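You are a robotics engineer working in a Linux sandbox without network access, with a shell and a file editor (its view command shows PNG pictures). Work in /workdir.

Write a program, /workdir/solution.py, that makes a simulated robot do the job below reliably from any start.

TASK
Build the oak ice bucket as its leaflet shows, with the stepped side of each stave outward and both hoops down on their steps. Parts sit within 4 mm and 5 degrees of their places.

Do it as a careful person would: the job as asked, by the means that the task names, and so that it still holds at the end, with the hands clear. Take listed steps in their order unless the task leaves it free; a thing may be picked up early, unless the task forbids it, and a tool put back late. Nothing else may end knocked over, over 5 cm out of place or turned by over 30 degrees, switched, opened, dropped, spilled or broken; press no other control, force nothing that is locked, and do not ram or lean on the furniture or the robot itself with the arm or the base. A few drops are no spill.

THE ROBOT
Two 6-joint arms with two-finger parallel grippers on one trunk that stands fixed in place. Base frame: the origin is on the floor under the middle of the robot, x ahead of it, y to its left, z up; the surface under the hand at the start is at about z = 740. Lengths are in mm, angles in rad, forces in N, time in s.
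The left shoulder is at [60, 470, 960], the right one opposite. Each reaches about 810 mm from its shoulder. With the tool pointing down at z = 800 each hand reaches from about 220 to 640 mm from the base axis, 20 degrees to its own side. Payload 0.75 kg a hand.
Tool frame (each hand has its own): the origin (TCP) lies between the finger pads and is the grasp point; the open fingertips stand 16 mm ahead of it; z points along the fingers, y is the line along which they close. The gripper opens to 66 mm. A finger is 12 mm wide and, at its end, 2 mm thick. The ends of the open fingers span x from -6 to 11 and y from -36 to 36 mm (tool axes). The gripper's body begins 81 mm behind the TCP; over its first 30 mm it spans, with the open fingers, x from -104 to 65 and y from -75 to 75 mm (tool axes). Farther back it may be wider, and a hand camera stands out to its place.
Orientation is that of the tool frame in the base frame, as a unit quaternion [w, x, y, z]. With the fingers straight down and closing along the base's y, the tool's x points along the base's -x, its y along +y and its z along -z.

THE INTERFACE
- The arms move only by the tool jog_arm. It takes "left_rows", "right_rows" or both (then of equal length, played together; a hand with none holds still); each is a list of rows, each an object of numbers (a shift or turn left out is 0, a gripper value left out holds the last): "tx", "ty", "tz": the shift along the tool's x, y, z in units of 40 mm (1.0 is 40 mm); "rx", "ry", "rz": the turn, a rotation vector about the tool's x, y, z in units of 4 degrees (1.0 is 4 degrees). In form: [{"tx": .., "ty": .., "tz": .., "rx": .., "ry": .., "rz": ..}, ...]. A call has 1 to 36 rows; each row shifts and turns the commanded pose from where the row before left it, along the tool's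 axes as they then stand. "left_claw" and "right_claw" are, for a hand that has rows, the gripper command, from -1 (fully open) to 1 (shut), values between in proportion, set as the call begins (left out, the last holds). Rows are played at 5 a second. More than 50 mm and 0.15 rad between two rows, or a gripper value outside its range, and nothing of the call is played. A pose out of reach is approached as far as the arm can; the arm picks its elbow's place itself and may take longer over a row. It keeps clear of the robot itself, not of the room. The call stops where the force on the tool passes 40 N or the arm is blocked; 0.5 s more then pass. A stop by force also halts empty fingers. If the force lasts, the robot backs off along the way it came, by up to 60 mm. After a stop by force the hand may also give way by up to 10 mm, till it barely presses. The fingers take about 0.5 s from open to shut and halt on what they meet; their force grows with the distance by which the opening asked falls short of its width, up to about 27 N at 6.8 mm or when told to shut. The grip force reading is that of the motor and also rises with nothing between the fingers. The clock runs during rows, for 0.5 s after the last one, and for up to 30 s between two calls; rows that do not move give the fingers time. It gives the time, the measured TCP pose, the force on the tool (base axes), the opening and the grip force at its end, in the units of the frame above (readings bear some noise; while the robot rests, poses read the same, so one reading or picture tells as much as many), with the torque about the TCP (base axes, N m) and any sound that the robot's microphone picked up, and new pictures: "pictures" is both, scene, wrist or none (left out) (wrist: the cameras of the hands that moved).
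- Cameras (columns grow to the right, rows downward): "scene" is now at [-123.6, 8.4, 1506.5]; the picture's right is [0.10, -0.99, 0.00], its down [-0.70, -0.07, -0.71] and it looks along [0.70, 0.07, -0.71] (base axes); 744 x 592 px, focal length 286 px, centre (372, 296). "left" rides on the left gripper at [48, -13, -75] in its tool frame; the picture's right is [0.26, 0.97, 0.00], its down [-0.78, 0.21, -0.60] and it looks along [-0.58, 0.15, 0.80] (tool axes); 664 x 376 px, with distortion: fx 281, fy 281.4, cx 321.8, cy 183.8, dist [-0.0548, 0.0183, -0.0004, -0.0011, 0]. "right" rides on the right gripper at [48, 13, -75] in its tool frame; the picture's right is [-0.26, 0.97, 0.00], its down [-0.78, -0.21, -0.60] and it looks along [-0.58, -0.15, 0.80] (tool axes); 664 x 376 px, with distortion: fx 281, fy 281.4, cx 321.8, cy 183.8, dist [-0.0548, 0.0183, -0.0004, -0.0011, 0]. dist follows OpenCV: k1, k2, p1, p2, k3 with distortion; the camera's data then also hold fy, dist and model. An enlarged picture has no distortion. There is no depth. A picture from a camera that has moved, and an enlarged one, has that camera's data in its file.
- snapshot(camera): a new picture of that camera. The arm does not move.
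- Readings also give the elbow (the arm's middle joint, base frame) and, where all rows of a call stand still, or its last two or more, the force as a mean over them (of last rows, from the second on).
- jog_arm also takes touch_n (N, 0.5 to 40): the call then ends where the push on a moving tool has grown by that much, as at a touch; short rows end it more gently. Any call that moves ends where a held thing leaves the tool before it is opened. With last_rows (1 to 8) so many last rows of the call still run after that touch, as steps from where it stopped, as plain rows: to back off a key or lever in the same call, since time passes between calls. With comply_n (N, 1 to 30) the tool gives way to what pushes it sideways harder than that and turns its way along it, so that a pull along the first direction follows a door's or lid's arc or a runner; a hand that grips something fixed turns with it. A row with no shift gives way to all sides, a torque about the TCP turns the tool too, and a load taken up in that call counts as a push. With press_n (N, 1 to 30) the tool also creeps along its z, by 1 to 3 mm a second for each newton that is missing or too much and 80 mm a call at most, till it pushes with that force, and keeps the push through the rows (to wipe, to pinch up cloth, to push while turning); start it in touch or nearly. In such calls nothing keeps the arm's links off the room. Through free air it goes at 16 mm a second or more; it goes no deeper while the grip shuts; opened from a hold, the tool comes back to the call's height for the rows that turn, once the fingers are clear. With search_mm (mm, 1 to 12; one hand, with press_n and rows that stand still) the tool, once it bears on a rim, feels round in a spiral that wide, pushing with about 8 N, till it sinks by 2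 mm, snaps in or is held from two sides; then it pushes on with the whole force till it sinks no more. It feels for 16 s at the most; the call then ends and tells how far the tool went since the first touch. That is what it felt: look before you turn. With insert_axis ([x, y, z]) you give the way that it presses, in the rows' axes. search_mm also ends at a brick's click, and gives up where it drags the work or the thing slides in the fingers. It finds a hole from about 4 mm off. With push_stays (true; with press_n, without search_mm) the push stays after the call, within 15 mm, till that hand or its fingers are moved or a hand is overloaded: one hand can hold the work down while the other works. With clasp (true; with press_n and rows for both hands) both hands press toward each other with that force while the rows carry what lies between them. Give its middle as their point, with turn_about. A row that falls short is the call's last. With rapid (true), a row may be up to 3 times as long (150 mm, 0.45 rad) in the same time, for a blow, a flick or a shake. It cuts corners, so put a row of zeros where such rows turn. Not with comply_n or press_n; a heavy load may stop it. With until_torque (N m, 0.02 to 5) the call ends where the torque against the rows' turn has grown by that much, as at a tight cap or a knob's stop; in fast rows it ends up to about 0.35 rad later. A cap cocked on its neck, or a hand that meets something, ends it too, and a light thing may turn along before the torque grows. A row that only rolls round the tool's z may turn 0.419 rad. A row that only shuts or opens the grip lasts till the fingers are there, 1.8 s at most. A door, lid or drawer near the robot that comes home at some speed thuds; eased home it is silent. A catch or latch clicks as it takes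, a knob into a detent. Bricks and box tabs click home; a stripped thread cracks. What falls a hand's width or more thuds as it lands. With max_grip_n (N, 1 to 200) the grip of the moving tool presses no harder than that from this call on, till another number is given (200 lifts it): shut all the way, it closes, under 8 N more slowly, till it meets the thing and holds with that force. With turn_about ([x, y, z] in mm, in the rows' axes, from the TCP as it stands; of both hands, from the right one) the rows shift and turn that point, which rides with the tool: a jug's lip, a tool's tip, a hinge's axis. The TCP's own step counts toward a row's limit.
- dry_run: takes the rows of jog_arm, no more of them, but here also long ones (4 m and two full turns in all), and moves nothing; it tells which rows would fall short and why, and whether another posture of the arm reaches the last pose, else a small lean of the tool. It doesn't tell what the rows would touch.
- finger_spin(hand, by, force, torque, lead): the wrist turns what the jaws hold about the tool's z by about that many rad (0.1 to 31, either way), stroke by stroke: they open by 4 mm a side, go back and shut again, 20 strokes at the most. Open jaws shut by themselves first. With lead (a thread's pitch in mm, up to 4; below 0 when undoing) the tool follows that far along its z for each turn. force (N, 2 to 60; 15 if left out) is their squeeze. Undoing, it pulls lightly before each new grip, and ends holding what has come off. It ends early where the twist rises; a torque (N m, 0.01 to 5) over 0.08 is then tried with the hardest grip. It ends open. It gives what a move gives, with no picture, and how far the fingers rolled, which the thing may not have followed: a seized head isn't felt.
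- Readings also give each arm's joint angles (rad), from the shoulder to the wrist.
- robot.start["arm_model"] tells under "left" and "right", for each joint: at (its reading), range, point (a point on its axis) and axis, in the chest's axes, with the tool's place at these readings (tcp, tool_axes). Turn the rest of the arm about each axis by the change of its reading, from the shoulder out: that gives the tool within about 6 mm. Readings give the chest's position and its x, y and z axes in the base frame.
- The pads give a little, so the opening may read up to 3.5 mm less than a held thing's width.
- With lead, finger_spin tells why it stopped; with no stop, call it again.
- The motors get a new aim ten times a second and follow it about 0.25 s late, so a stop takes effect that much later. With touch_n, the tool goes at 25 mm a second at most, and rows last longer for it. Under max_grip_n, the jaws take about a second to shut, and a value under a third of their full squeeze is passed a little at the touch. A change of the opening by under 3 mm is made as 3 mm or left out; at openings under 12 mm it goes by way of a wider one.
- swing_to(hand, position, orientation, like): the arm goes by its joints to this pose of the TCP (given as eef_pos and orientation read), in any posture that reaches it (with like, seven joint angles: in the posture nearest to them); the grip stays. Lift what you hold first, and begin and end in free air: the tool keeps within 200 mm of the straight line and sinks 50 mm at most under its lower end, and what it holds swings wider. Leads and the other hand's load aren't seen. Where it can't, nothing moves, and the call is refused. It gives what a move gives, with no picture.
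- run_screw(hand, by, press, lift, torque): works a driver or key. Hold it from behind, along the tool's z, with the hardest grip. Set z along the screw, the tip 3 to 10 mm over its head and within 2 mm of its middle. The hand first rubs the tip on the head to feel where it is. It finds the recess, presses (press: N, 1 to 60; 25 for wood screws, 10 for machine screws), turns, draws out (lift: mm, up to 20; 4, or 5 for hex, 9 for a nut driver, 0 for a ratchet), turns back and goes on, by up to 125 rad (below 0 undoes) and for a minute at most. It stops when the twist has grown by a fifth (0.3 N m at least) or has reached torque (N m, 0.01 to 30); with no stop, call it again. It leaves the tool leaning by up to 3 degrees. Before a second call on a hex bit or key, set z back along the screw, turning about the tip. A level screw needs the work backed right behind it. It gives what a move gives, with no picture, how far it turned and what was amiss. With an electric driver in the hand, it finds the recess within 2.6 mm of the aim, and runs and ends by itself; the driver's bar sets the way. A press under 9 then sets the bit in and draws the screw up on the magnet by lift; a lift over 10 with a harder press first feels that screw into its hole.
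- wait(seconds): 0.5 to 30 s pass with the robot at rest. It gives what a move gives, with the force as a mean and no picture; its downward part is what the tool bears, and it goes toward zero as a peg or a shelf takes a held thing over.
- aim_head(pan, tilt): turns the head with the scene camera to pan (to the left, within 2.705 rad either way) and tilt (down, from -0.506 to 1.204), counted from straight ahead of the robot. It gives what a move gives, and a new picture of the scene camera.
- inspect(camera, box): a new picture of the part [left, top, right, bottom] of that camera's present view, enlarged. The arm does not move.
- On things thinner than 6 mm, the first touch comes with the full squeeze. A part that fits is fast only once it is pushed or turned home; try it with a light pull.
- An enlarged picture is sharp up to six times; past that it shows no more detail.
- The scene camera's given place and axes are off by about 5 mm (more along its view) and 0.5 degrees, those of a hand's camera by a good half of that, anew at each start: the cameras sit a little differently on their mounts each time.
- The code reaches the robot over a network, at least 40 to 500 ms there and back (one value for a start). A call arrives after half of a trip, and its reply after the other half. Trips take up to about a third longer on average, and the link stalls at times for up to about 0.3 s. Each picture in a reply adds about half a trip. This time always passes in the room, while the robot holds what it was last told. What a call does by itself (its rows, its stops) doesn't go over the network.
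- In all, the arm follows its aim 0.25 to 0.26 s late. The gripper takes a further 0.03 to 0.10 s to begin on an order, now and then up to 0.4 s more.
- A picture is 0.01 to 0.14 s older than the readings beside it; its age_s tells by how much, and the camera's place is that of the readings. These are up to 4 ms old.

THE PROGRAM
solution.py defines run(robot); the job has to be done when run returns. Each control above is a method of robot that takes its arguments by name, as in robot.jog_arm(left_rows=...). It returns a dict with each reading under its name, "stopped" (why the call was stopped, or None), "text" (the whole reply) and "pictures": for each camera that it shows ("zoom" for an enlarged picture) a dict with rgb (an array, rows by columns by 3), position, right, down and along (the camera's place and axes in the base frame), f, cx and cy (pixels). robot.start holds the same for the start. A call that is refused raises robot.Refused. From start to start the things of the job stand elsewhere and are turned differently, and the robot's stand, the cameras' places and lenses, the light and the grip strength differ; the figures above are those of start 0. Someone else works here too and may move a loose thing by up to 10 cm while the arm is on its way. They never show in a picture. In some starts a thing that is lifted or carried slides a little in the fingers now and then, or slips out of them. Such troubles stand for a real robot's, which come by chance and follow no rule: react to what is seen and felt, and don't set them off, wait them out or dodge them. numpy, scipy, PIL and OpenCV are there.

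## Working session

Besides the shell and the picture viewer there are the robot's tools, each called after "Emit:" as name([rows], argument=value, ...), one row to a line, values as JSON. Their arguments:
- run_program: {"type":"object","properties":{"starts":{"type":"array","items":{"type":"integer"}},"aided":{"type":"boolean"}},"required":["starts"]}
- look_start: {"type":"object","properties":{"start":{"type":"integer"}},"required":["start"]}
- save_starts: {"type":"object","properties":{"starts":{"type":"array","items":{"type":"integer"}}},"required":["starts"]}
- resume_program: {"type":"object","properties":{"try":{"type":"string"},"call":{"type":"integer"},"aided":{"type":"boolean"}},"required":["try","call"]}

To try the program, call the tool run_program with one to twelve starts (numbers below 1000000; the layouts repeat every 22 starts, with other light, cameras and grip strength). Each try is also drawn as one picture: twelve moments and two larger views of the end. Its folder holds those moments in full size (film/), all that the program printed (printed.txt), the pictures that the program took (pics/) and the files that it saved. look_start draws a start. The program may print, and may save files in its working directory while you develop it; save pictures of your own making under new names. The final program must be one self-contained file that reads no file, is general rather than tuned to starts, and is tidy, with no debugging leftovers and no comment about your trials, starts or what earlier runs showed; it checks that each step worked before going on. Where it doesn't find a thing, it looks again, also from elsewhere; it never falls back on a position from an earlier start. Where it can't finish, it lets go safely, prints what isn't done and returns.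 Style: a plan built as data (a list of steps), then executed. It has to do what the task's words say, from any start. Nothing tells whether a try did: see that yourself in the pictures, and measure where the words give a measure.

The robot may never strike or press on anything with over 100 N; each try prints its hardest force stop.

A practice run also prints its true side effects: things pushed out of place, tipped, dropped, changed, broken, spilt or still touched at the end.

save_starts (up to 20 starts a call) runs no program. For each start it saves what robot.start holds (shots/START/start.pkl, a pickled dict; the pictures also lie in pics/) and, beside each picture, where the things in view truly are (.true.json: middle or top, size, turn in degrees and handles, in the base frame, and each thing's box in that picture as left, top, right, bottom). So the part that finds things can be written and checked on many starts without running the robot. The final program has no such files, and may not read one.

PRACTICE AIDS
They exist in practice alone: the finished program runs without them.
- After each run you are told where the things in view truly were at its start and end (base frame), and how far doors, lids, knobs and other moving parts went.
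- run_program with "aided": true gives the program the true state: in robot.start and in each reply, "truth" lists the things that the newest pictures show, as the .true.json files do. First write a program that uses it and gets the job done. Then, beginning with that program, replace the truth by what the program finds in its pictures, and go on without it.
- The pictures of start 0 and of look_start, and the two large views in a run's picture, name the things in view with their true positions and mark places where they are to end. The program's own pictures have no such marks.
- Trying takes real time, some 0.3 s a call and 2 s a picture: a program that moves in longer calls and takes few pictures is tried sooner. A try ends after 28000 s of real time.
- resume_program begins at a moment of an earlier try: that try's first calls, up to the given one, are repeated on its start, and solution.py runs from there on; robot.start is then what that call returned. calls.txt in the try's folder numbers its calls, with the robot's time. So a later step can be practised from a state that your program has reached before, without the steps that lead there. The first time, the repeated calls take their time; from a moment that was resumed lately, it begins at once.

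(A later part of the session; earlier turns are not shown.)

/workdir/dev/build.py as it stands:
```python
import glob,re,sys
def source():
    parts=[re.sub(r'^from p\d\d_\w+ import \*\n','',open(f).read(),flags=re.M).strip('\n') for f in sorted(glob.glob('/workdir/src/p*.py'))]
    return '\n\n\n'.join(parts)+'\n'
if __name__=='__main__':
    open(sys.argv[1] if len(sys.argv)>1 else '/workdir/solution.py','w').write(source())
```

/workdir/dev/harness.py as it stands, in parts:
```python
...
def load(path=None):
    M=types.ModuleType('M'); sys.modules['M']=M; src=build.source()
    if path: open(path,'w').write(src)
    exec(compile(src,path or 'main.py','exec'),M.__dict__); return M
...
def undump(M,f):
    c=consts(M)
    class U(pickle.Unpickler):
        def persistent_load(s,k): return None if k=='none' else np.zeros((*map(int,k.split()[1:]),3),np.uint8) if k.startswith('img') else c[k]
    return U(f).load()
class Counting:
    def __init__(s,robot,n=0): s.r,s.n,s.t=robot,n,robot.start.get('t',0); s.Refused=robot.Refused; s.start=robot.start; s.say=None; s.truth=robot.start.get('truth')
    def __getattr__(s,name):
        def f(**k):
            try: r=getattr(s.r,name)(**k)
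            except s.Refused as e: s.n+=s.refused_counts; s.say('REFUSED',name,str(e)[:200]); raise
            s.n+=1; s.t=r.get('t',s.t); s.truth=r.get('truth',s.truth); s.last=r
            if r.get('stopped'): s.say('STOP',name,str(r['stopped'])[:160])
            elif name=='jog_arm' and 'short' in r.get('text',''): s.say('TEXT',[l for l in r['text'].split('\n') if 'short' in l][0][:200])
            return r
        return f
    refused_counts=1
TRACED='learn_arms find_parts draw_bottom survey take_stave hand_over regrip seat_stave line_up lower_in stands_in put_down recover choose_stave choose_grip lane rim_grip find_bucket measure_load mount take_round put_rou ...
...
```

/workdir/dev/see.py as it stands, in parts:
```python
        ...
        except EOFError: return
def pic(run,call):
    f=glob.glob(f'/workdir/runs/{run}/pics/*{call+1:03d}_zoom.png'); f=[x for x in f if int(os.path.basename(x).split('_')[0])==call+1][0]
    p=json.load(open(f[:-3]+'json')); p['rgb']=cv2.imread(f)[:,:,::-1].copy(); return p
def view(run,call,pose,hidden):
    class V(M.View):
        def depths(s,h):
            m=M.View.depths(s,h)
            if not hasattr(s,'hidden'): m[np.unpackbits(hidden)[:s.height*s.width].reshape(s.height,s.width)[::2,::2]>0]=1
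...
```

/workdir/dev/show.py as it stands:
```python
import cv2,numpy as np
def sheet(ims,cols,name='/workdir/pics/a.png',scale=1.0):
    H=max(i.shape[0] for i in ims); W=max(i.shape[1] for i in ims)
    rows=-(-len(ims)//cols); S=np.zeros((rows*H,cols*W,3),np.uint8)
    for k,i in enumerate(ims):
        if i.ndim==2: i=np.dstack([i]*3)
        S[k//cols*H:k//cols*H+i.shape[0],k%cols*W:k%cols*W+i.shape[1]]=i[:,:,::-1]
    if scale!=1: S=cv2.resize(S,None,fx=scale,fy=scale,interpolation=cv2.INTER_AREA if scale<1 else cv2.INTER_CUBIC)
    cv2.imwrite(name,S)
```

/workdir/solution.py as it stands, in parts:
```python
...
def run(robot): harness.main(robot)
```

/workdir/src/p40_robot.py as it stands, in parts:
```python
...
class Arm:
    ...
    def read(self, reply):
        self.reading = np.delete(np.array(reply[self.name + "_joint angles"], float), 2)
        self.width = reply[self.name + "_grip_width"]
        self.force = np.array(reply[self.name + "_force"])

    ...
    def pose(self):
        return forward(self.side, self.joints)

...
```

View /workdir/pics/a.png

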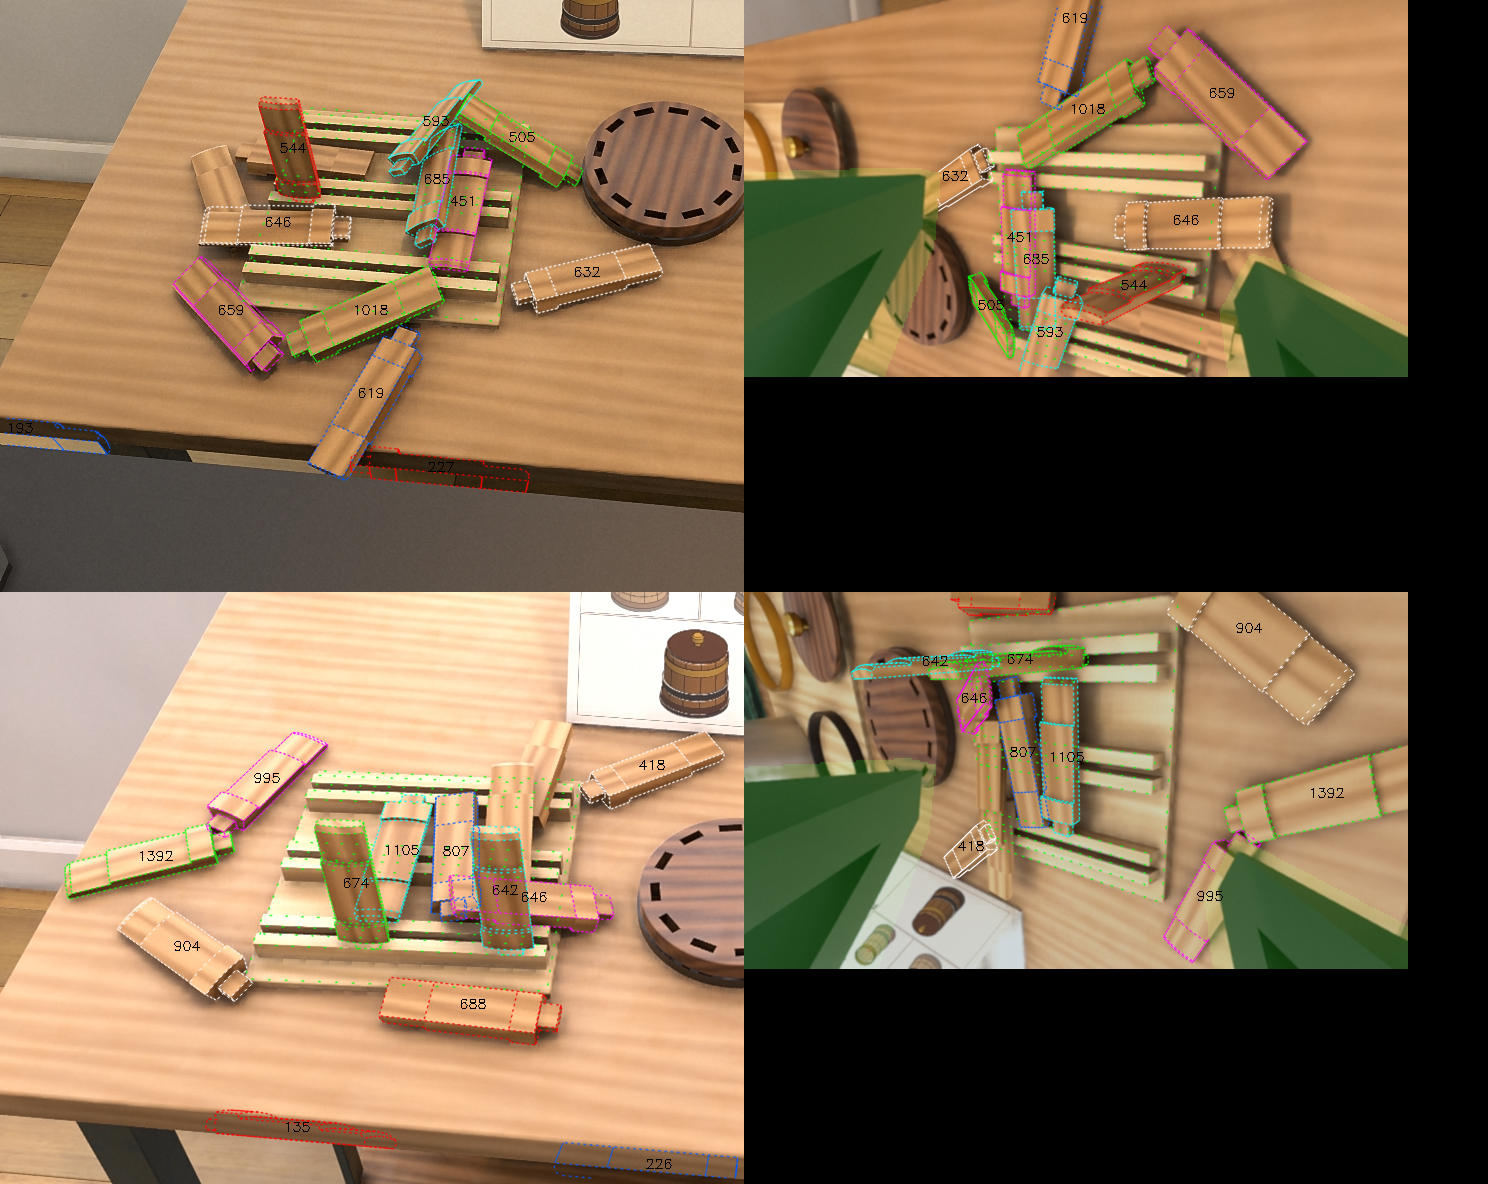

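```bash
cd /workdir/runs/019_start0; ls pics | grep png | sed -n 120,175p | tr '\n' ' '; sed -n 272,312p calls.txt | cut -c1-120
```

```text
384_zoom.png 385_zoom.png 386_zoom.png 397_zoom.png 402_zoom.png 403_zoom.png 404_zoom.png 415_zoom.png 420_zoom.png 430_zoom.png 436_zoom.png 437_zoom.png 438_zoom.png 439_zoom.png 449_zoom.png 455_zoom.png 456_zoom.png 457_zoom.png 458_zoom.png 468_zoom.png 473_zoom.png 474_zoom.png 475_zoom.png 476_zoom.png 487_zoom.png 492_zoom.png 493_zoom.png 494_zoom.png 495_zoom.png 505_zoom.png 510_zoom.png 515_zoom.png 516_zoom.png 521_zoom.png 527_zoom.png 528_zoom.png 533_zoom.png 538_zoom.png 539_zoom.png 544_zoom.png 550_zoom.png 551_zoom.png 556_zoom.png 567_zoom.png 272 485.6 s inspect
273 490.8 s jog_arm
274 491.7 s swing_to
275 491.9 s inspect
276 503.1 s jog_arm
277 504.0 s swing_to
278 504.2 s inspect
279 506.4 s jog_arm
280 508.2 s jog_arm
281 509.7 s jog_arm
282 511.6 s jog_arm
283 514.0 s jog_arm
284 516.1 s jog_arm
285 516.3 s inspect
286 522.4 s jog_arm
287 523.4 s swing_to
288 526.8 s jog_arm
289 527.7 s swing_to
290 527.9 s inspect
291 528.7 s inspect
292 529.4 s inspect
293 530.0 s inspect
294 532.0 s jog_arm
295 533.8 s jog_arm
296 535.5 s jog_arm
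297 537.1 s jog_arm
298 539.4 s jog_arm
299 542.5 s jog_arm
300 546.3 s jog_arm
301 547.3 s swing_to
302 547.5 s inspect
303 551.5 s jog_arm
304 555.1 s jog_arm
305 556.1 s swing_to
306 556.3 s inspect
307 556.9 s inspect
308 557.4 s inspect
309 558.0 s inspect
310 565.6 s jog_arm
311 566.5 s swing_to
312 570.0 s jog_arm
```

```bash
cd /workdir/runs/019_start0; ls pics | grep png | sed -n 1,125p | tr '\n' ' '; grep inspect calls.txt | awk '{printf "%s ",$1}' | cut -c1-700
```

```text
000_left.png 000_right.png 000_scene.png 005_scene.png 006_zoom.png 007_zoom.png 011_zoom.png 015_zoom.png 019_zoom.png 024_zoom.png 028_zoom.png 032_zoom.png 036_zoom.png 041_zoom.png 048_zoom.png 052_zoom.png 056_zoom.png 060_zoom.png 065_zoom.png 069_zoom.png 072_zoom.png 076_zoom.png 080_zoom.png 081_zoom.png 085_zoom.png 086_zoom.png 089_zoom.png 090_zoom.png 114_zoom.png 115_zoom.png 116_zoom.png 117_zoom.png 121_zoom.png 126_zoom.png 134_zoom.png 138_zoom.png 139_zoom.png 142_zoom.png 143_zoom.png 146_zoom.png 147_zoom.png 150_zoom.png 151_zoom.png 155_zoom.png 156_zoom.png 160_zoom.png 161_zoom.png 165_zoom.png 166_zoom.png 167_zoom.png 170_zoom.png 174_zoom.png 181_zoom.png 185_zoom.png 186_zoom.png 189_zoom.png 190_zoom.png 193_zoom.png 194_zoom.png 197_zoom.png 198_zoom.png 201_zoom.png 202_zoom.png 206_zoom.png 207_zoom.png 210_zoom.png 211_zoom.png 214_zoom.png 215_zoom.png 218_zoom.png 219_zoom.png 224_zoom.png 225_zoom.png 228_zoom.png 229_zoom.png 230_zoom.png 233_zoom.png 237_zoom.png 244_zoom.png 250_zoom.png 260_zoom.png 265_zoom.png 275_zoom.png 278_zoom.png 279_zoom.png 282_zoom.png 283_zoom.png 286_zoom.png 287_zoom.png 291_zoom.png 292_zoom.png 295_zoom.png 296_zoom.png 300_zoom.png 301_zoom.png 305_zoom.png 306_zoom.png 310_zoom.png 311_zoom.png 312_zoom.png 315_zoom.png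 318_zoom.png 326_zoom.png 331_zoom.png 332_zoom.png 333_zoom.png 334_zoom.png 345_zoom.png 350_zoom.png 351_zoom.png 352_zoom.png 353_zoom.png 359_zoom.png 364_zoom.png 365_zoom.png 366_zoom.png 367_zoom.png 378_zoom.png 383_zoom.png 384_zoom.png 385_zoom.png 386_zoom.png 397_zoom.png 402_zoom.png 403_zoom.png 5 6 9 12 15 19 22 25 28 32 37 40 43 46 50 53 56 59 62 63 66 67 70 71 90 91 92 93 96 100 107 110 111 114 115 118 119 122 123 126 127 131 132 135 136 137 140 143 150 153 154 157 158 161 162 165 166 169 170 173 174 177 178 181 182 185 186 190 191 194 195 196 199 202 209 214 223 228 237 240 241 244 245 248 249 252 253 256 257 261 262 266 267 270 271 272 275 278 285 290 291 292 293 302 306 307 308 309 314 319 320 321 322 332 337 338 339 340 350 355 356 357 367 372 382 387 388 389 390 400 405 406 407 408 418 423 424 425 426 436 441 442 443 444 453 458 463 464 469 474 475 480 485 486 491 496 497 502 513 
```

```bash
cd /workdir/dev; python - <<'E'
s=open('see.py').read()
old=s[s.index("def pic(run,call):"):s.index("    p=json.load(")]
new='''def pic(run,call):
    d=f'/workdir/runs/{run}/'
    if run.startswith('019'): call-=sum(1 for l in open(d+'trace.txt') if 'REFUSED' in l and int(l.split()[0])<=call)
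    ins=[int(l.split()[0]) for l in open(d+'calls.txt') if 'inspect' in l]
    fs=sorted(glob.glob(d+'pics/*_zoom.png'),key=lambda x:int(os.path.basename(x).split('_')[0]))
    f=fs[ins.index(call)-len(ins)]
'''
open('see.py','w').write(s.replace(old,new))
s=open('harness.py').read().replace('refused_counts=1','refused_counts=0'); open('harness.py','w').write(s)
E
python see.py 019_start0 278 285 290 293 374 455
```

```text
(no output)
```

View /workdir/pics/a.png

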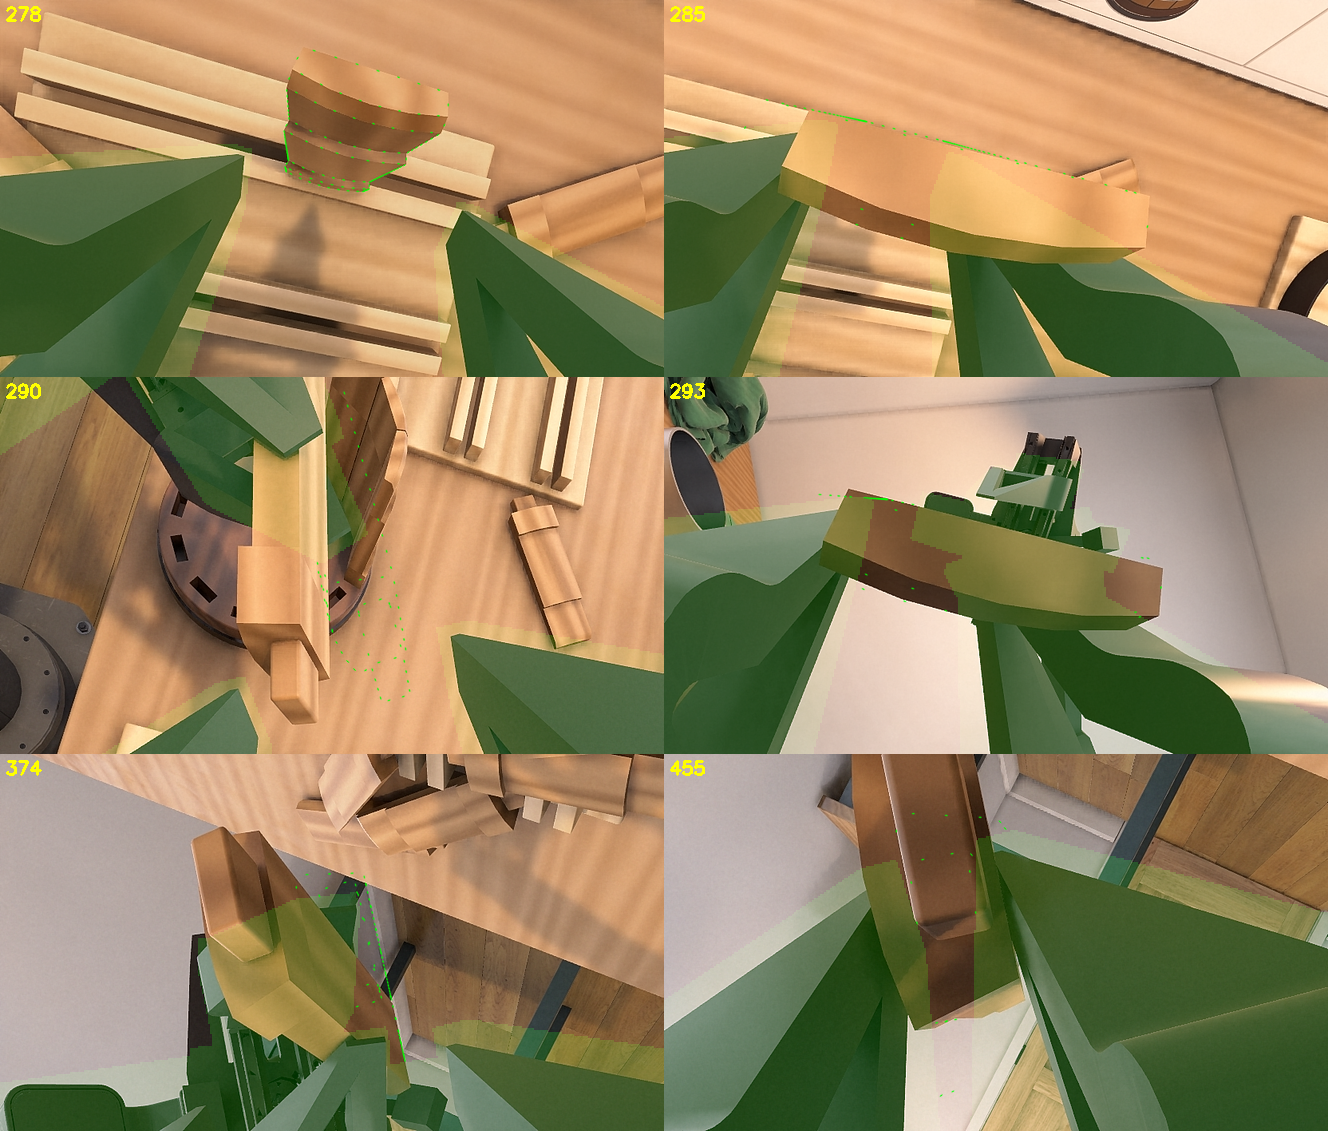

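```bash
cd /workdir; awk '$1>=225 && $1<=330' runs/019_start1/trace.txt | grep -v -E "ckpt|    at " | cut -c1-200; echo ...;  awk '$1>=985 && $1<=1065' runs/019_start1/trace.txt | grep -v -E "ckpt|    at " | cut -c1-250
```

```text
 225   411     reach left [ 0.4 -0.1  0.   0.1 -0.1  0. ]
 226   413     shut left 33.6
 229   417     inhand 0.63 [-0.7 -0.6 -0.5 -0.1 -0.2 -0. ]
 229   417     inhand 0.64 [-0.7 -0.6 -0.5 -0.1 -0.2 -0.1]
 229   417   held left w33.6 G [  0.4 -10.    0.9] z [-0.   9.8 -2.2] y [10.  0. -0.]
 229   417 > hand_over left ([-0.8 -0.5 52.2] yaw 0 tilt 171 ny -0.00)
 234   431     taker 0.78 [-1.1  0.1 -2.3 -4.2  2.3  3.5]
 235   431     inhand 0.75 [-0.1  0.2 -0.6 -4.6  1.8  3.9]
 235   431     inhand 0.75 [-0.1  0.2 -0.6 -4.6  1.8  3.9]
 235   431   held left w33.2 G [ -1.4 -10.3   1.3] z [ 1.   9.7 -2.2] y [ 9.9 -1.1  0. ]
 236   431     taker 0.78 [-1.1  0.5 -1.4  0.3  0.5 -0.4]
 239   438     reach right [-4.   0.2 -3.3 -0.4  0.4  0.7]
 241   442 PRINT stave 3: the other hand did not get hold of the stave
 241   442 > recover 
 246   455     find_bucket 0.74 [379.   82.1 765.8] yaw 44 tilt 0 ny 0.00
 246   455 bottom [379.   82.1 765.8] yaw 44 tilt 0 ny 0.00
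 246   455 > hand_over left ([-0.8 -0.5 52.2] yaw 0 tilt 171 ny -0.00)
 251   469     taker 0.74 [-2.3  0.4 -0.4  0.1  0.1  0. ]
 254   474     reach right [ 1.1 -0.2  1.3  0.1  0.  -0.1]
 255   476     shut right 7.8
 260   489     inhand 0.76 [-0.1 -0.4 -0.5 -0.   0.   0.3]
 260   489     inhand 0.76 [-0.2 -0.4 -0.3 -0.1 -0.   0.3]
 260   489   held right w7.6 G [ 0.3 -0.3 50.1] z [-1.5  0.  -9.9] y [ -0.1 -10.   -0. ]
 260   489 < regrip (right, 8) cpu1.1
 260   489 > seat_stave right 8
 280   508 < line_up 1.08 cpu3.4
 283   518 < lower_in True cpu0.0
 290   525     stands 0.60 [-1.   0.   1.5 -0.  -0.1 -0.1]  b0.73[ 0.7  1.  -1.1  0.3] b0.69[ 0.2  0.1 -0.1  0.1]
 290   525 < stands_in 1.53 cpu0.7
 293   532     find_bucket 0.75 [379.   82.1 765.8] yaw 44 tilt 0 ny 0.00
 293   532 bottom [379.   82.1 765.8] yaw 44 tilt 0 ny 0.00
 293   532 ===== stave 4 cpu 62
 298   540 survey rack [509.  323.8 740. ] yaw -0  1124(303,482,744) 962(505,421,769) 588(376,418,749) 621(388,275,759) 395(593,308,770) 337(575,243,769) 251(529,324,765) 173(526,661,752) 173(257,202,
 298   540 < choose_stave ([505.  420.7 769.2] yaw -60 tilt 90 ny -1.00, Grip(0.4 left w35/51 z[  0  -1 -10])) cpu1.1
 298   540 > take_stave [505.  420.7 769.2] yaw -60 tilt 90 ny -1.00 Grip(0.4 left w35/51 z[  0  -1 -10])
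 301   552     close 0.69 [-0.   0.2  1.7  0.2  0.3 -0.1]
 304   558     reach left [-0.1 -0.5 -0.2  0.2 -0.1  0.1]
 305   560     shut left 33.0
 308   564     inhand 0.63 [-0.6  0.1 -0.5  0.2  0.3 -0. ]
 308   564     inhand 0.63 [-0.6  0.1 -0.6 -0.   0.3 -0. ]
 308   564   held left w33.0 G [  0.1 -12.5  -2.5] z [ 0. 10. -0.] y [10. -0.  0.]
 308   564 > hand_over left ([-0.8 -0.5 52.2] yaw 0 tilt 171 ny -0.00)
 313   576     taker 0.76 [-2.7  0.6 -1.8 -0.3 -0.6  0.2]
 316   582     reach right [ 0.3 -1.3 -0.9  0.2 -0.1 -0.1]
 317   584 STOP jog_arm stopped in row 3 (left hand): the held thing left the tool; the commanded pose is now the measured one
 317   584 PRINT stave 4: what the left hand held has slipped out
 317   584 > recover 
 323   600     find_bucket 0.75 [379.   82.1 765.8] yaw 44 tilt 0 ny 0.00
 323   600 bottom [379.   82.1 765.8] yaw 44 tilt 0 ny 0.00
 328   606 survey rack [509.  323.8 740. ] yaw -0  1037(303,483,745) 680(388,275,759) 562(375,418,749) 223(580,242,769) 202(526,656,752) 202(597,307,770) 135(697,409,756) 104(523,409,784) 113(276,194,
 328   606 < choose_stave ([387.5 274.7 758.7] yaw -85 tilt 77 ny -0.97, Grip(0.1 left w35/51 z[  0   0 -10])) cpu0.8
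 328   606 > take_stave [387.5 274.7 758.7] yaw -85 tilt 77 ny -0.97 Grip(0.1 left w35/51 z[  0   0 -10])
...
 989  1738     stands 0.55 [-0.  -0.3  0.3  0.1  0.   0.3]  b0.62[ 0.9  1.2  0.5 -0.4] b0.63[-0.1  0.   0.5 -0.3]
 989  1738 < stands_in 0.32 cpu0.7
 992  1744     find_bucket 0.65 [379.3  82.1 765.8] yaw 44 tilt 0 ny 0.00
 992  1744 bottom [379.3  82.1 765.8] yaw 44 tilt 0 ny 0.00
 992  1744 ===== stave 12 cpu 185
 997  1752 survey rack [511.1 320.8 740. ] yaw -0  156(205,71,786) 165(552,302,780) 109(168,639,755)
 997  1752 < choose_stave ([204.8  70.7 785.8] yaw -121 tilt 59 ny 0.41, Grip(0.0 left w12/40 z[ 4  0 -9])) cpu0.3
 997  1752 > take_stave [204.8  70.7 785.8] yaw -121 tilt 59 ny 0.41 Grip(0.0 left w12/40 z[ 4  0 -9])
 998  1762 TEXT left hand out of reach, approached as far as the arm can: row 25 (row 25: the arm would meet the robot's body; short by 14.0 mm and 0.0 rad)
 999  1762 REFUSED swing_to it found no way there; nothing moved
1000  1762     close 0.55 [  7.4   2.8 -14.4 154.1   0.5  69.3]
1001  1764 TEXT left hand out of reach, approached as far as the arm can: row 2 (row 2: the arm would meet the robot's body; short by 3.0 mm and 0.017 rad)
1002  1765 STOP swing_to stopped (left hand): the arm was blocked (hand on the robot's body); the commanded pose is now the measured one
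1003  1765     close 0.63 [ 3.3  2.3 -3.6  2.8 -0.9  0.9]
1004  1767 TEXT left hand out of reach, approached as far as the arm can: row 1 (row 1: the arm would meet the robot's body; short by 10.0 mm and 0.017 rad)
1005  1768 STOP swing_to stopped (left hand): the arm was blocked (hand on the robot's body); the commanded pose is now the measured one
1006  1768     close 0.63 [ 0.7  1.  -1.2 -1.1 -0.1 -0.5]
1006  1768 PRINT stave 12: no grip on a stave could be settled
1006  1768 > recover 
1011  1778     find_bucket 0.65 [379.3  82.1 765.8] yaw 44 tilt 0 ny 0.00
1011  1778 bottom [379.3  82.1 765.8] yaw 44 tilt 0 ny 0.00
1016  1783 survey rack [511.3 323.5 740. ] yaw -0  279(257,411,780) 234(274,295,759) 191(709,224,776) 249(789,283,795)
1016  1783 < choose_stave ([273.8 294.9 759.1] yaw -172 tilt 93 ny -0.48, Grip(0.7 left w12/40 z[ 3  2 -9])) cpu0.4
1016  1783 > take_stave [273.8 294.9 759.1] yaw -172 tilt 93 ny -0.48 Grip(0.7 left w12/40 z[ 3  2 -9])
1019  1792     close 0.54 [1.7 4.1 0.  5.2 4.7 2.8]
1022  1798     reach left [-0.4 -0.1  0.5 -0.1  0.3 -0.1]
1023  1800     shut left 0.0
1025  1804 PRINT stave 12: the fingers did not get hold of a stave
1025  1804 > recover 
1030  1814     find_bucket 0.65 [379.3  82.1 765.8] yaw 44 tilt 0 ny 0.00
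1030  1814 bottom [379.3  82.1 765.8] yaw 44 tilt 0 ny 0.00
1035  1820 survey rack [511.3 323.5 740. ] yaw -0  143(273,506,762)
1035  1820 < choose_stave ([273.3 506.2 761.8] yaw 179 tilt 90 ny -0.49, Grip(0.9 left w12/40 z[ 3 -7 -6])) cpu0.1
1035  1820 > take_stave [273.3 506.2 761.8] yaw 179 tilt 90 ny -0.49 Grip(0.9 left w12/40 z[ 3 -7 -6])
1038  1829     close 0.51 [   1.7    6.3   -6.6 -149.3    1.4  -78.3]
1041  1833     close 0.53 [ 1.9 -0.5 -5.6 -2.6 -2.9 -5.1]
1044  1839     reach left [-0.7 -0.8 -0.3  0.2 -0.2  0.1]
1045  1841     shut left 0.0
1047  1845 PRINT stave 12: the fingers did not get hold of a stave
1047  1845 > recover 
1052  1854     find_bucket 0.65 [379.2  82.1 765.8] yaw 44 tilt 0 ny 0.00
1052  1854 bottom [379.2  82.1 765.8] yaw 44 tilt 0 ny 0.00
1057  1862 survey rack [511.6 317.9 740. ] yaw 1 t 126(713,229,772) 124(374,568,789) 113(843,297,773) 111(449,653,786)
1057  1862 < choose_stave ([374.5 568.2 788.9] yaw -133 tilt 113 ny 0.61, Grip(0.0 left w12/40 z[ 0  6 -8])) cpu0.4
1057  1862 > take_stave [374.5 568.2 788.9] yaw -133 tilt 113 ny 0.61 Grip(0.0 left w12/40 z[ 0  6 -8])
1060  1870     close 0.39 [-1.8 -3.   0.9  0.8 -0.3 -0.2]
1060  1870 PRINT stave 12: a stave is not where it was seen
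1060  1870 > recover 
1065  1881     find_bucket 0.65 [379.3  82.1 765.8] yaw 44 tilt 0 ny 0.00
1065  1881 bottom [379.3  82.1 765.8] yaw 44 tilt 0 ny 0.00
```

```bash
cd /workdir; grep "survey rack" runs/019_start1/trace.txt | cut -c1-260 | head -16; ls runs/019_start1; ls runs/019_start1/film | head -30
```

```text
  67   139 survey rack [509.3 319.9 740. ] yaw -0  1058(505,421,770) 769(585,346,811) 819(696,409,756) 716(377,417,750) 695(488,286,775) 696(595,307,771) 659(392,275,761) 612(452,347,771) 605(306,483,744) 558(577,241,770) 424(544,420,756) 201(266,224,762) 177(
  95   198 survey rack [509.3 317.8 740. ] yaw 0 t 824(505,421,770) 769(392,275,761) 746(377,417,749) 621(306,484,744) 551(486,285,777) 409(586,346,813) 328(597,307,771) 308(579,242,770) 219(263,171,766) 188(275,339,758) 153(267,519,773)
 134   264 survey rack [508.8 326.3 740. ] yaw -0  1032(376,418,750) 839(505,421,771) 791(304,482,747) 753(390,274,761) 537(594,307,771) 463(701,412,752) 345(482,283,782) 468(453,346,769) 308(576,241,772) 311(527,322,769) 201(270,228,755) 188(270,391,762) 136(
 219   396 survey rack [509.  323.8 740. ] yaw -0  1199(304,482,746) 1049(505,421,770) 1040(376,417,750) 672(389,274,761) 676(452,346,770) 432(594,308,771) 395(529,323,765) 348(578,241,770) 265(700,411,753) 188(204,516,764) 144(519,662,760)
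 298   540 survey rack [509.  323.8 740. ] yaw -0  1124(303,482,744) 962(505,421,769) 588(376,418,749) 621(388,275,759) 395(593,308,770) 337(575,243,769) 251(529,324,765) 173(526,661,752) 173(257,202,778) 226(697,410,755)
 328   606 survey rack [509.  323.8 740. ] yaw -0  1037(303,483,745) 680(388,275,759) 562(375,418,749) 223(580,242,769) 202(526,656,752) 202(597,307,770) 135(697,409,756) 104(523,409,784) 113(276,194,755)
 397   710 survey rack [509.  323.8 740. ] yaw -0  1128(303,482,745) 779(376,417,750) 239(543,420,756) 226(595,307,773) 202(578,241,770) 156(504,644,777) 146(700,410,755) 122(206,284,783)
 458   813 survey rack [508.9 318.  740. ] yaw 0 t 851(376,417,749) 362(595,307,771) 351(577,241,770) 257(530,323,765) 257(698,411,754) 161(203,518,767) 127(204,285,787) 113(525,664,752)
 529   936 survey rack [508.9 318.  740. ] yaw 0 t 857(376,418,750) 278(695,409,758) 283(578,241,771) 201(530,324,765) 189(192,561,792) 120(204,285,788)
 608  1072 survey rack [509.4 320.2 740. ] yaw 0 t 941(376,418,749) 447(699,411,754) 301(528,323,768) 209(268,503,770) 202(266,225,762) 213(274,334,758) 198(203,514,768)
 769  1349 survey rack [509.4 320.2 740. ] yaw 0 t 575(376,418,748) 245(537,415,765) 170(502,634,780) 146(250,144,792) 121(204,353,832) 102(456,637,770) 122(523,320,776)
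 856  1497 survey rack [508.9 322.  740. ] yaw -0  473(543,419,759) 381(529,326,768) 234(262,261,770) 211(272,510,763) 145(259,353,787)
 918  1618 survey rack [511.1 320.8 740. ] yaw -0  517(545,419,759) 235(274,282,758) 225(252,395,789) 174(263,523,780) 191(711,211,771)
 997  1752 survey rack [511.1 320.8 740. ] yaw -0  156(205,71,786) 165(552,302,780) 109(168,639,755)
1016  1783 survey rack [511.3 323.5 740. ] yaw -0  279(257,411,780) 234(274,295,759) 191(709,224,776) 249(789,283,795)
1035  1820 survey rack [511.3 323.5 740. ] yaw -0  143(273,506,762)
calls.txt
ck
film
film.png
fits.pkl
main.py
pics
printed.txt
solution.py
trace.txt
00_0s.png
01_50s.png
02_114s.png
03_191s.png
04_307s.png
05_478s.png
06_736s.png
07_916s.png
08_1129s.png
09_1390s.png
10_1804s.png
11_2216s.png
```

```bash
cd /workdir; awk '($1>=485 && $1<=500) || ($1>=555 && $1<=612) || ($1>=710 && $1<=745)' runs/019_start3/trace.txt | grep -v -E "ckpt|    at |bottom|find_bucket|choose_stave" | cut -c1-200; sed -n 310,322p runs/019_start1/calls.txt; cd dev; python see.py 019_start1 313 323
```

```text
 485   760 ===== stave 7 cpu 100
 490   768 survey rack [462.9 216.2 740. ] yaw -0  927(278,197,749) 642(423,310,759) 525(337,326,753) 493(343,216,759) 173(490,541,770) 137(215,407,774)
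 490   768 > take_stave [343.3 215.8 758.8] yaw -151 tilt 83 ny -0.96 Grip(0.6 left w35/51 z[  2   1 -10])
 493   778     close 0.65 [-0.4 -0.2  2.2  1.5 -2.8  0.4]
 496   783     reach left [ 2.3 -0.1 -0.2 -0.   0.4  0.5]
 497   784     shut left 32.9
 498   786 STOP jog_arm stopped in row 4 (left hand): the held thing left the tool; the commanded pose is now the measured one
 498   786 PRINT stave 7: what the left hand held has slipped out
 498   786 > recover 
 557   879 ===== stave 8 cpu 115
 562   884 survey rack [461.8 216.2 740. ] yaw -1  684(423,309,760) 570(345,217,757) 542(337,325,754) 502(463,370,748) 315(505,306,758) 165(210,370,776) 160(195,529,786) 168(495,604,764)
 562   884 > take_stave [337.5 325.4 753.6] yaw -38 tilt 93 ny -0.96 Grip(0.6 left w35/51 z[ 1 -4 -9])
 565   892     close 0.62 [-0.4 -0.1  0.1 -1.8 -2.  -0.1]
 568   897     reach left [ 0.1  0.3 -0.6 -0.2  0.2  0. ]
 569   899     shut left 31.5
 570   900 STOP jog_arm stopped in row 4 (left hand): the held thing left the tool; the commanded pose is now the measured one
 570   900 PRINT stave 8: what the left hand held has slipped out
 570   900 > recover 
 581   916 survey rack [462.6 215.3 740. ] yaw -1  527(423,309,759) 436(344,321,754) 316(502,305,759) 274(215,279,772) 390(337,193,751) 153(216,397,763) 177(220,60,759) 128(665,93,761) 132(737,172,758
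 581   916 > take_stave [337.4 193.3 750.9] yaw -178 tilt 93 ny -0.98 Grip(0.6 left w35/51 z[  2   0 -10])
 584   926     close 0.72 [ 0.3 -0.7  1.1 -0.3 -4.7 -0.2]
 587   931     reach left [ 0.9 -1.2 -0.4  0.   0.   0.1]
 588   933     shut left 31.6
 589   935 STOP jog_arm stopped in row 4 (left hand): the held thing left the tool; the commanded pose is now the measured one
 589   935 PRINT stave 8: what the left hand held has slipped out
 589   935 > recover 
 600   951 survey rack [462.9 215.3 740. ] yaw -1  470(344,321,754) 364(332,190,752) 338(420,309,760) 245(213,277,777) 246(502,305,760) 197(188,469,826) 200(460,370,748) 119(640,121,777) 111(221,386,7
 600   951 > take_stave [331.9 190.4 752.1] yaw 174 tilt 93 ny -0.97 Grip(0.4 left w35/51 z[  2   0 -10])
 603   961     close 0.65 [-1.   0.7 -1.   0.6  1.5 -0.1]
 607   968     reach left [-1.8  2.6 -0.8 -0.5 -0.3 -0.4]
 608   970     shut left 32.9
 611   974     inhand 0.68 [ 2.6 -1.1  0.3 -0.3 -0.8 -0. ]
 611   974     inhand 0.68 [ 2.6 -1.1  0.3 -0.3 -0.8 -0. ]
 611   974   held left w32.9 G [ -0.4 -11.9  -9. ] z [ 0.  10.   0.5] y [-10.    0.   -0.1]
 611   974 > hand_over left ([-2.  -0.5 52. ] yaw 0 tilt 180 ny 0.00)
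 711  1121 ===== stave 10 cpu 149
 716  1130 survey rack [464.3 217.6 740. ] yaw -0  573(423,309,760) 325(462,371,747) 294(506,305,758) 257(211,278,780) 201(185,462,833) 191(504,623,753) 144(213,87,785)
 716  1130 > take_stave [211.4 277.6 780.1] yaw 16 tilt 92 ny 0.16 Grip(0.2 left w12/40 z[  1   2 -10])
 717  1138 TEXT left hand out of reach, approached as far as the arm can: row 16 (row 16: the arm would meet the robot's body; short by 4.0 mm and 0.017 rad)
 719  1139     close 0.48 [  9.   -7.2  -2.1  -6.1 177.2  18.8]
 720  1140 TEXT left hand out of reach, approached as far as the arm can: row 1 (row 1: the arm would meet the robot's body; short by 13.0 mm and 0.07 rad)
 721  1141 TEXT left hand out of reach, approached as far as the arm can: row 1 (row 1: the arm would meet the robot's body; short by 10.0 mm and 0.035 rad)
 722  1142 TEXT left hand out of reach, approached as far as the arm can: row 2 (row 2: the arm would meet the robot's body; short by 4.0 mm and 0.0 rad)
 722  1142     reach left [  8.4   0.7 -51.8   0.5  -8.6   0.6]
 724  1146 PRINT stave 10: the fingers did not get hold of a stave
 724  1146 > recover 
 734  1158 survey rack [463.8 215.2 740. ] yaw -1  667(423,309,760) 575(462,371,749) 383(506,305,758) 173(184,459,836) 170(218,84,774) 164(215,378,773) 180(211,249,781)
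 734  1158 > take_stave [506.3 305.3 757.8] yaw 177 tilt 90 ny -1.00 Grip(1.1 left w36/52 z[  0   2 -10])
 737  1167     close 0.70 [-0.4 -0.3 -0.8  0.5  1.9 -0.3]
 740  1171     reach left [ 0.8 -0.1  1.1  0.1 -0.  -0.3]
 741  1173     shut left 35.0
 744  1178     inhand 0.59 [-0.3 -0.2 -0.2 -0.1  0.7  0.2]
 744  1178     inhand 0.59 [-0.4 -0.3 -0.4 -0.2  0.7  0.2]
 744  1178   held left w35.0 G [ -0.1  -3.9 -36.6] z [-0.1  9.7 -2.5] y [-10.   -0.1  -0. ]
 744  1178 > hand_over left ([-2.  -0.5 52. ] yaw 0 tilt 180 ny 0.00)
310 571.7 s swing_to
311 575.3 s jog_arm
312 576.3 s swing_to
313 576.6 s inspect
314 578.6 s jog_arm
315 580.2 s jog_arm
316 581.8 s jog_arm
317 583.5 s jog_arm
318 591.7 s jog_arm
319 594.7 s jog_arm
320 595.7 s swing_to
321 599.2 s jog_arm
322 600.2 s swing_to
```

View /workdir/pics/a.png

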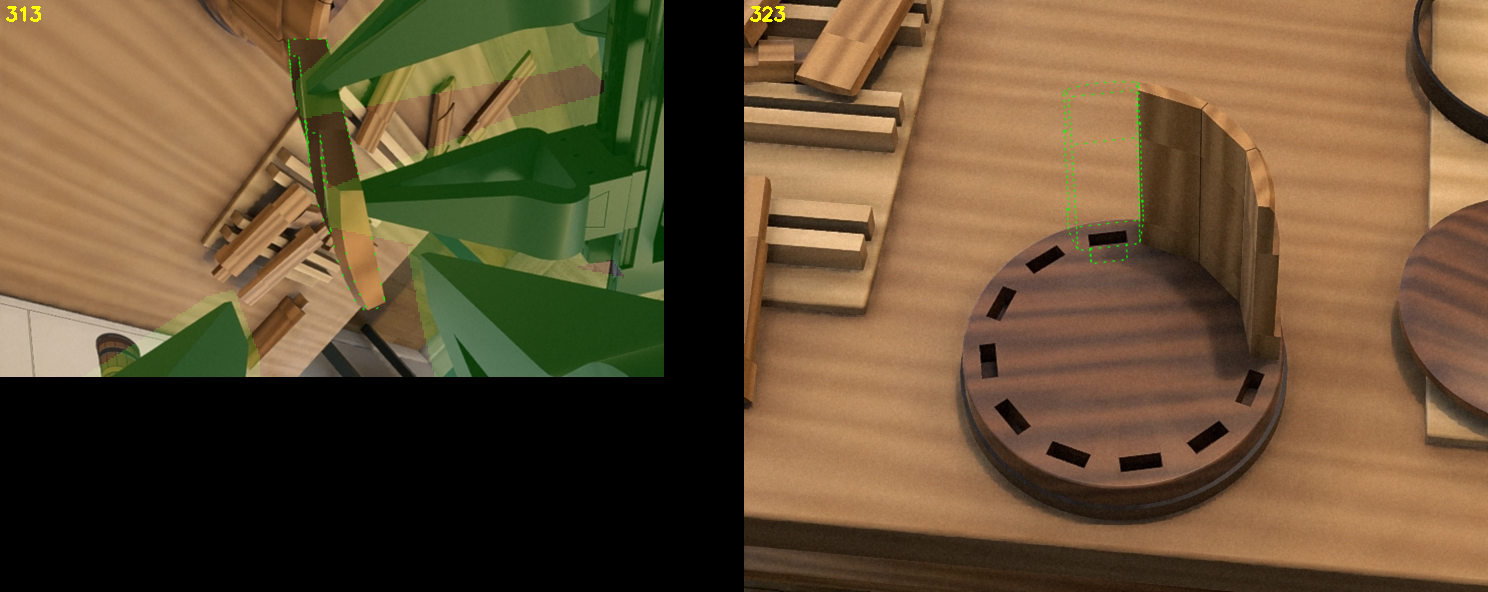

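```bash
cd /workdir/dev; ls ../runs/019_start1/ck | sort -n | awk -F. '$1>300 && $1<400' | tr '\n' ' '; cat > q.py <<'E'
from harness import *
M=load()
for c in sys.argv[2:]:
    rig,bench,step=undump(M,open(f'/workdir/runs/{sys.argv[1]}/ck/{c}.pkl','rb'))
    print(c,[(a.name,a.width,a.pose[:3,3].round(),a.load is not None) for a in rig.arms.values()])
    if os.environ.get('T'): print(rig.reply['text'][:1500])
E
T=1 python q.py 019_start1 317; python q.py 019_start1 323 335
```

```text
308.pkl 317.pkl 323.pkl 338.pkl 352.pkl 392.pkl 317 [('left', 0.0, array([ 445.,  -78., 1026.]), False), ('right', 7.8, array([ 471., -113., 1059.]), False)]
t: 583.5
left_eef_pos: [439.2, -82.7, 1029.6]
left_orientation: [-0.022, 0.763, -0.375, 0.525]
left_force: [-0.5, 1.3, 0.1]
left_mean force: [-4.45, 9.9, -0.37]
left_torque: [0.06, -0.05, -0.06]
left_grip_width: 0.0
left_grasp_force: 23.3
left_joint angles: [1.148, 0.654, 0.0, 1.059, -1.044, 0.763, -2.365]
left_elbow: [153.9, 260.0, 1162.0]
right_eef_pos: [469.8, -110.8, 1056.9]
right_orientation: [0.117, -0.472, 0.812, 0.322]
right_force: [-4.9, -2.5, -3.1]
right_mean force: [3.23, 0.42, 2.72]
right_torque: [-0.06, -0.17, -0.12]
right_grip_width: 7.8
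right_grasp_force: 29.0
right_joint angles: [0.494, 0.482, 0.0, 1.052, 0.67, 1.4, -0.607]
right_elbow: [229.0, -379.1, 1197.9]
right joints allow a turn about the tool's z of: [3.665, -2.443]
chest position: [0.2, 0.1, 960.0]
chest axes: [[1.0, 0.0, 0.0], [0.0, 1.0, 0.0], [0.0, 0.0, 1.0]]
head pan, tilt: [0.098, 0.799]
stopped in row 3 (left hand): the held thing left the tool; the commanded pose is now the measured one
323 [('left', 0.0, array([ 314.,  646., 1020.]), False), ('right', 7.8, array([ 308., -332., 1048.]), False)]Traceback (most recent call last):
  File "/workdir/dev/q.py", line 4, in <module>
    rig,bench,step=undump(M,open(f'/workdir/runs/{sys.argv[1]}/ck/{c}.pkl','rb'))
                            ~~~~^^^^^^^^^^^^^^^^^^^^^^^^^^^^^^^^^^^^^^^^^^^^^^^^
FileNotFoundError: [Errno 2] No such file or directory: '/workdir/runs/019_start1/ck/335.pkl'
```

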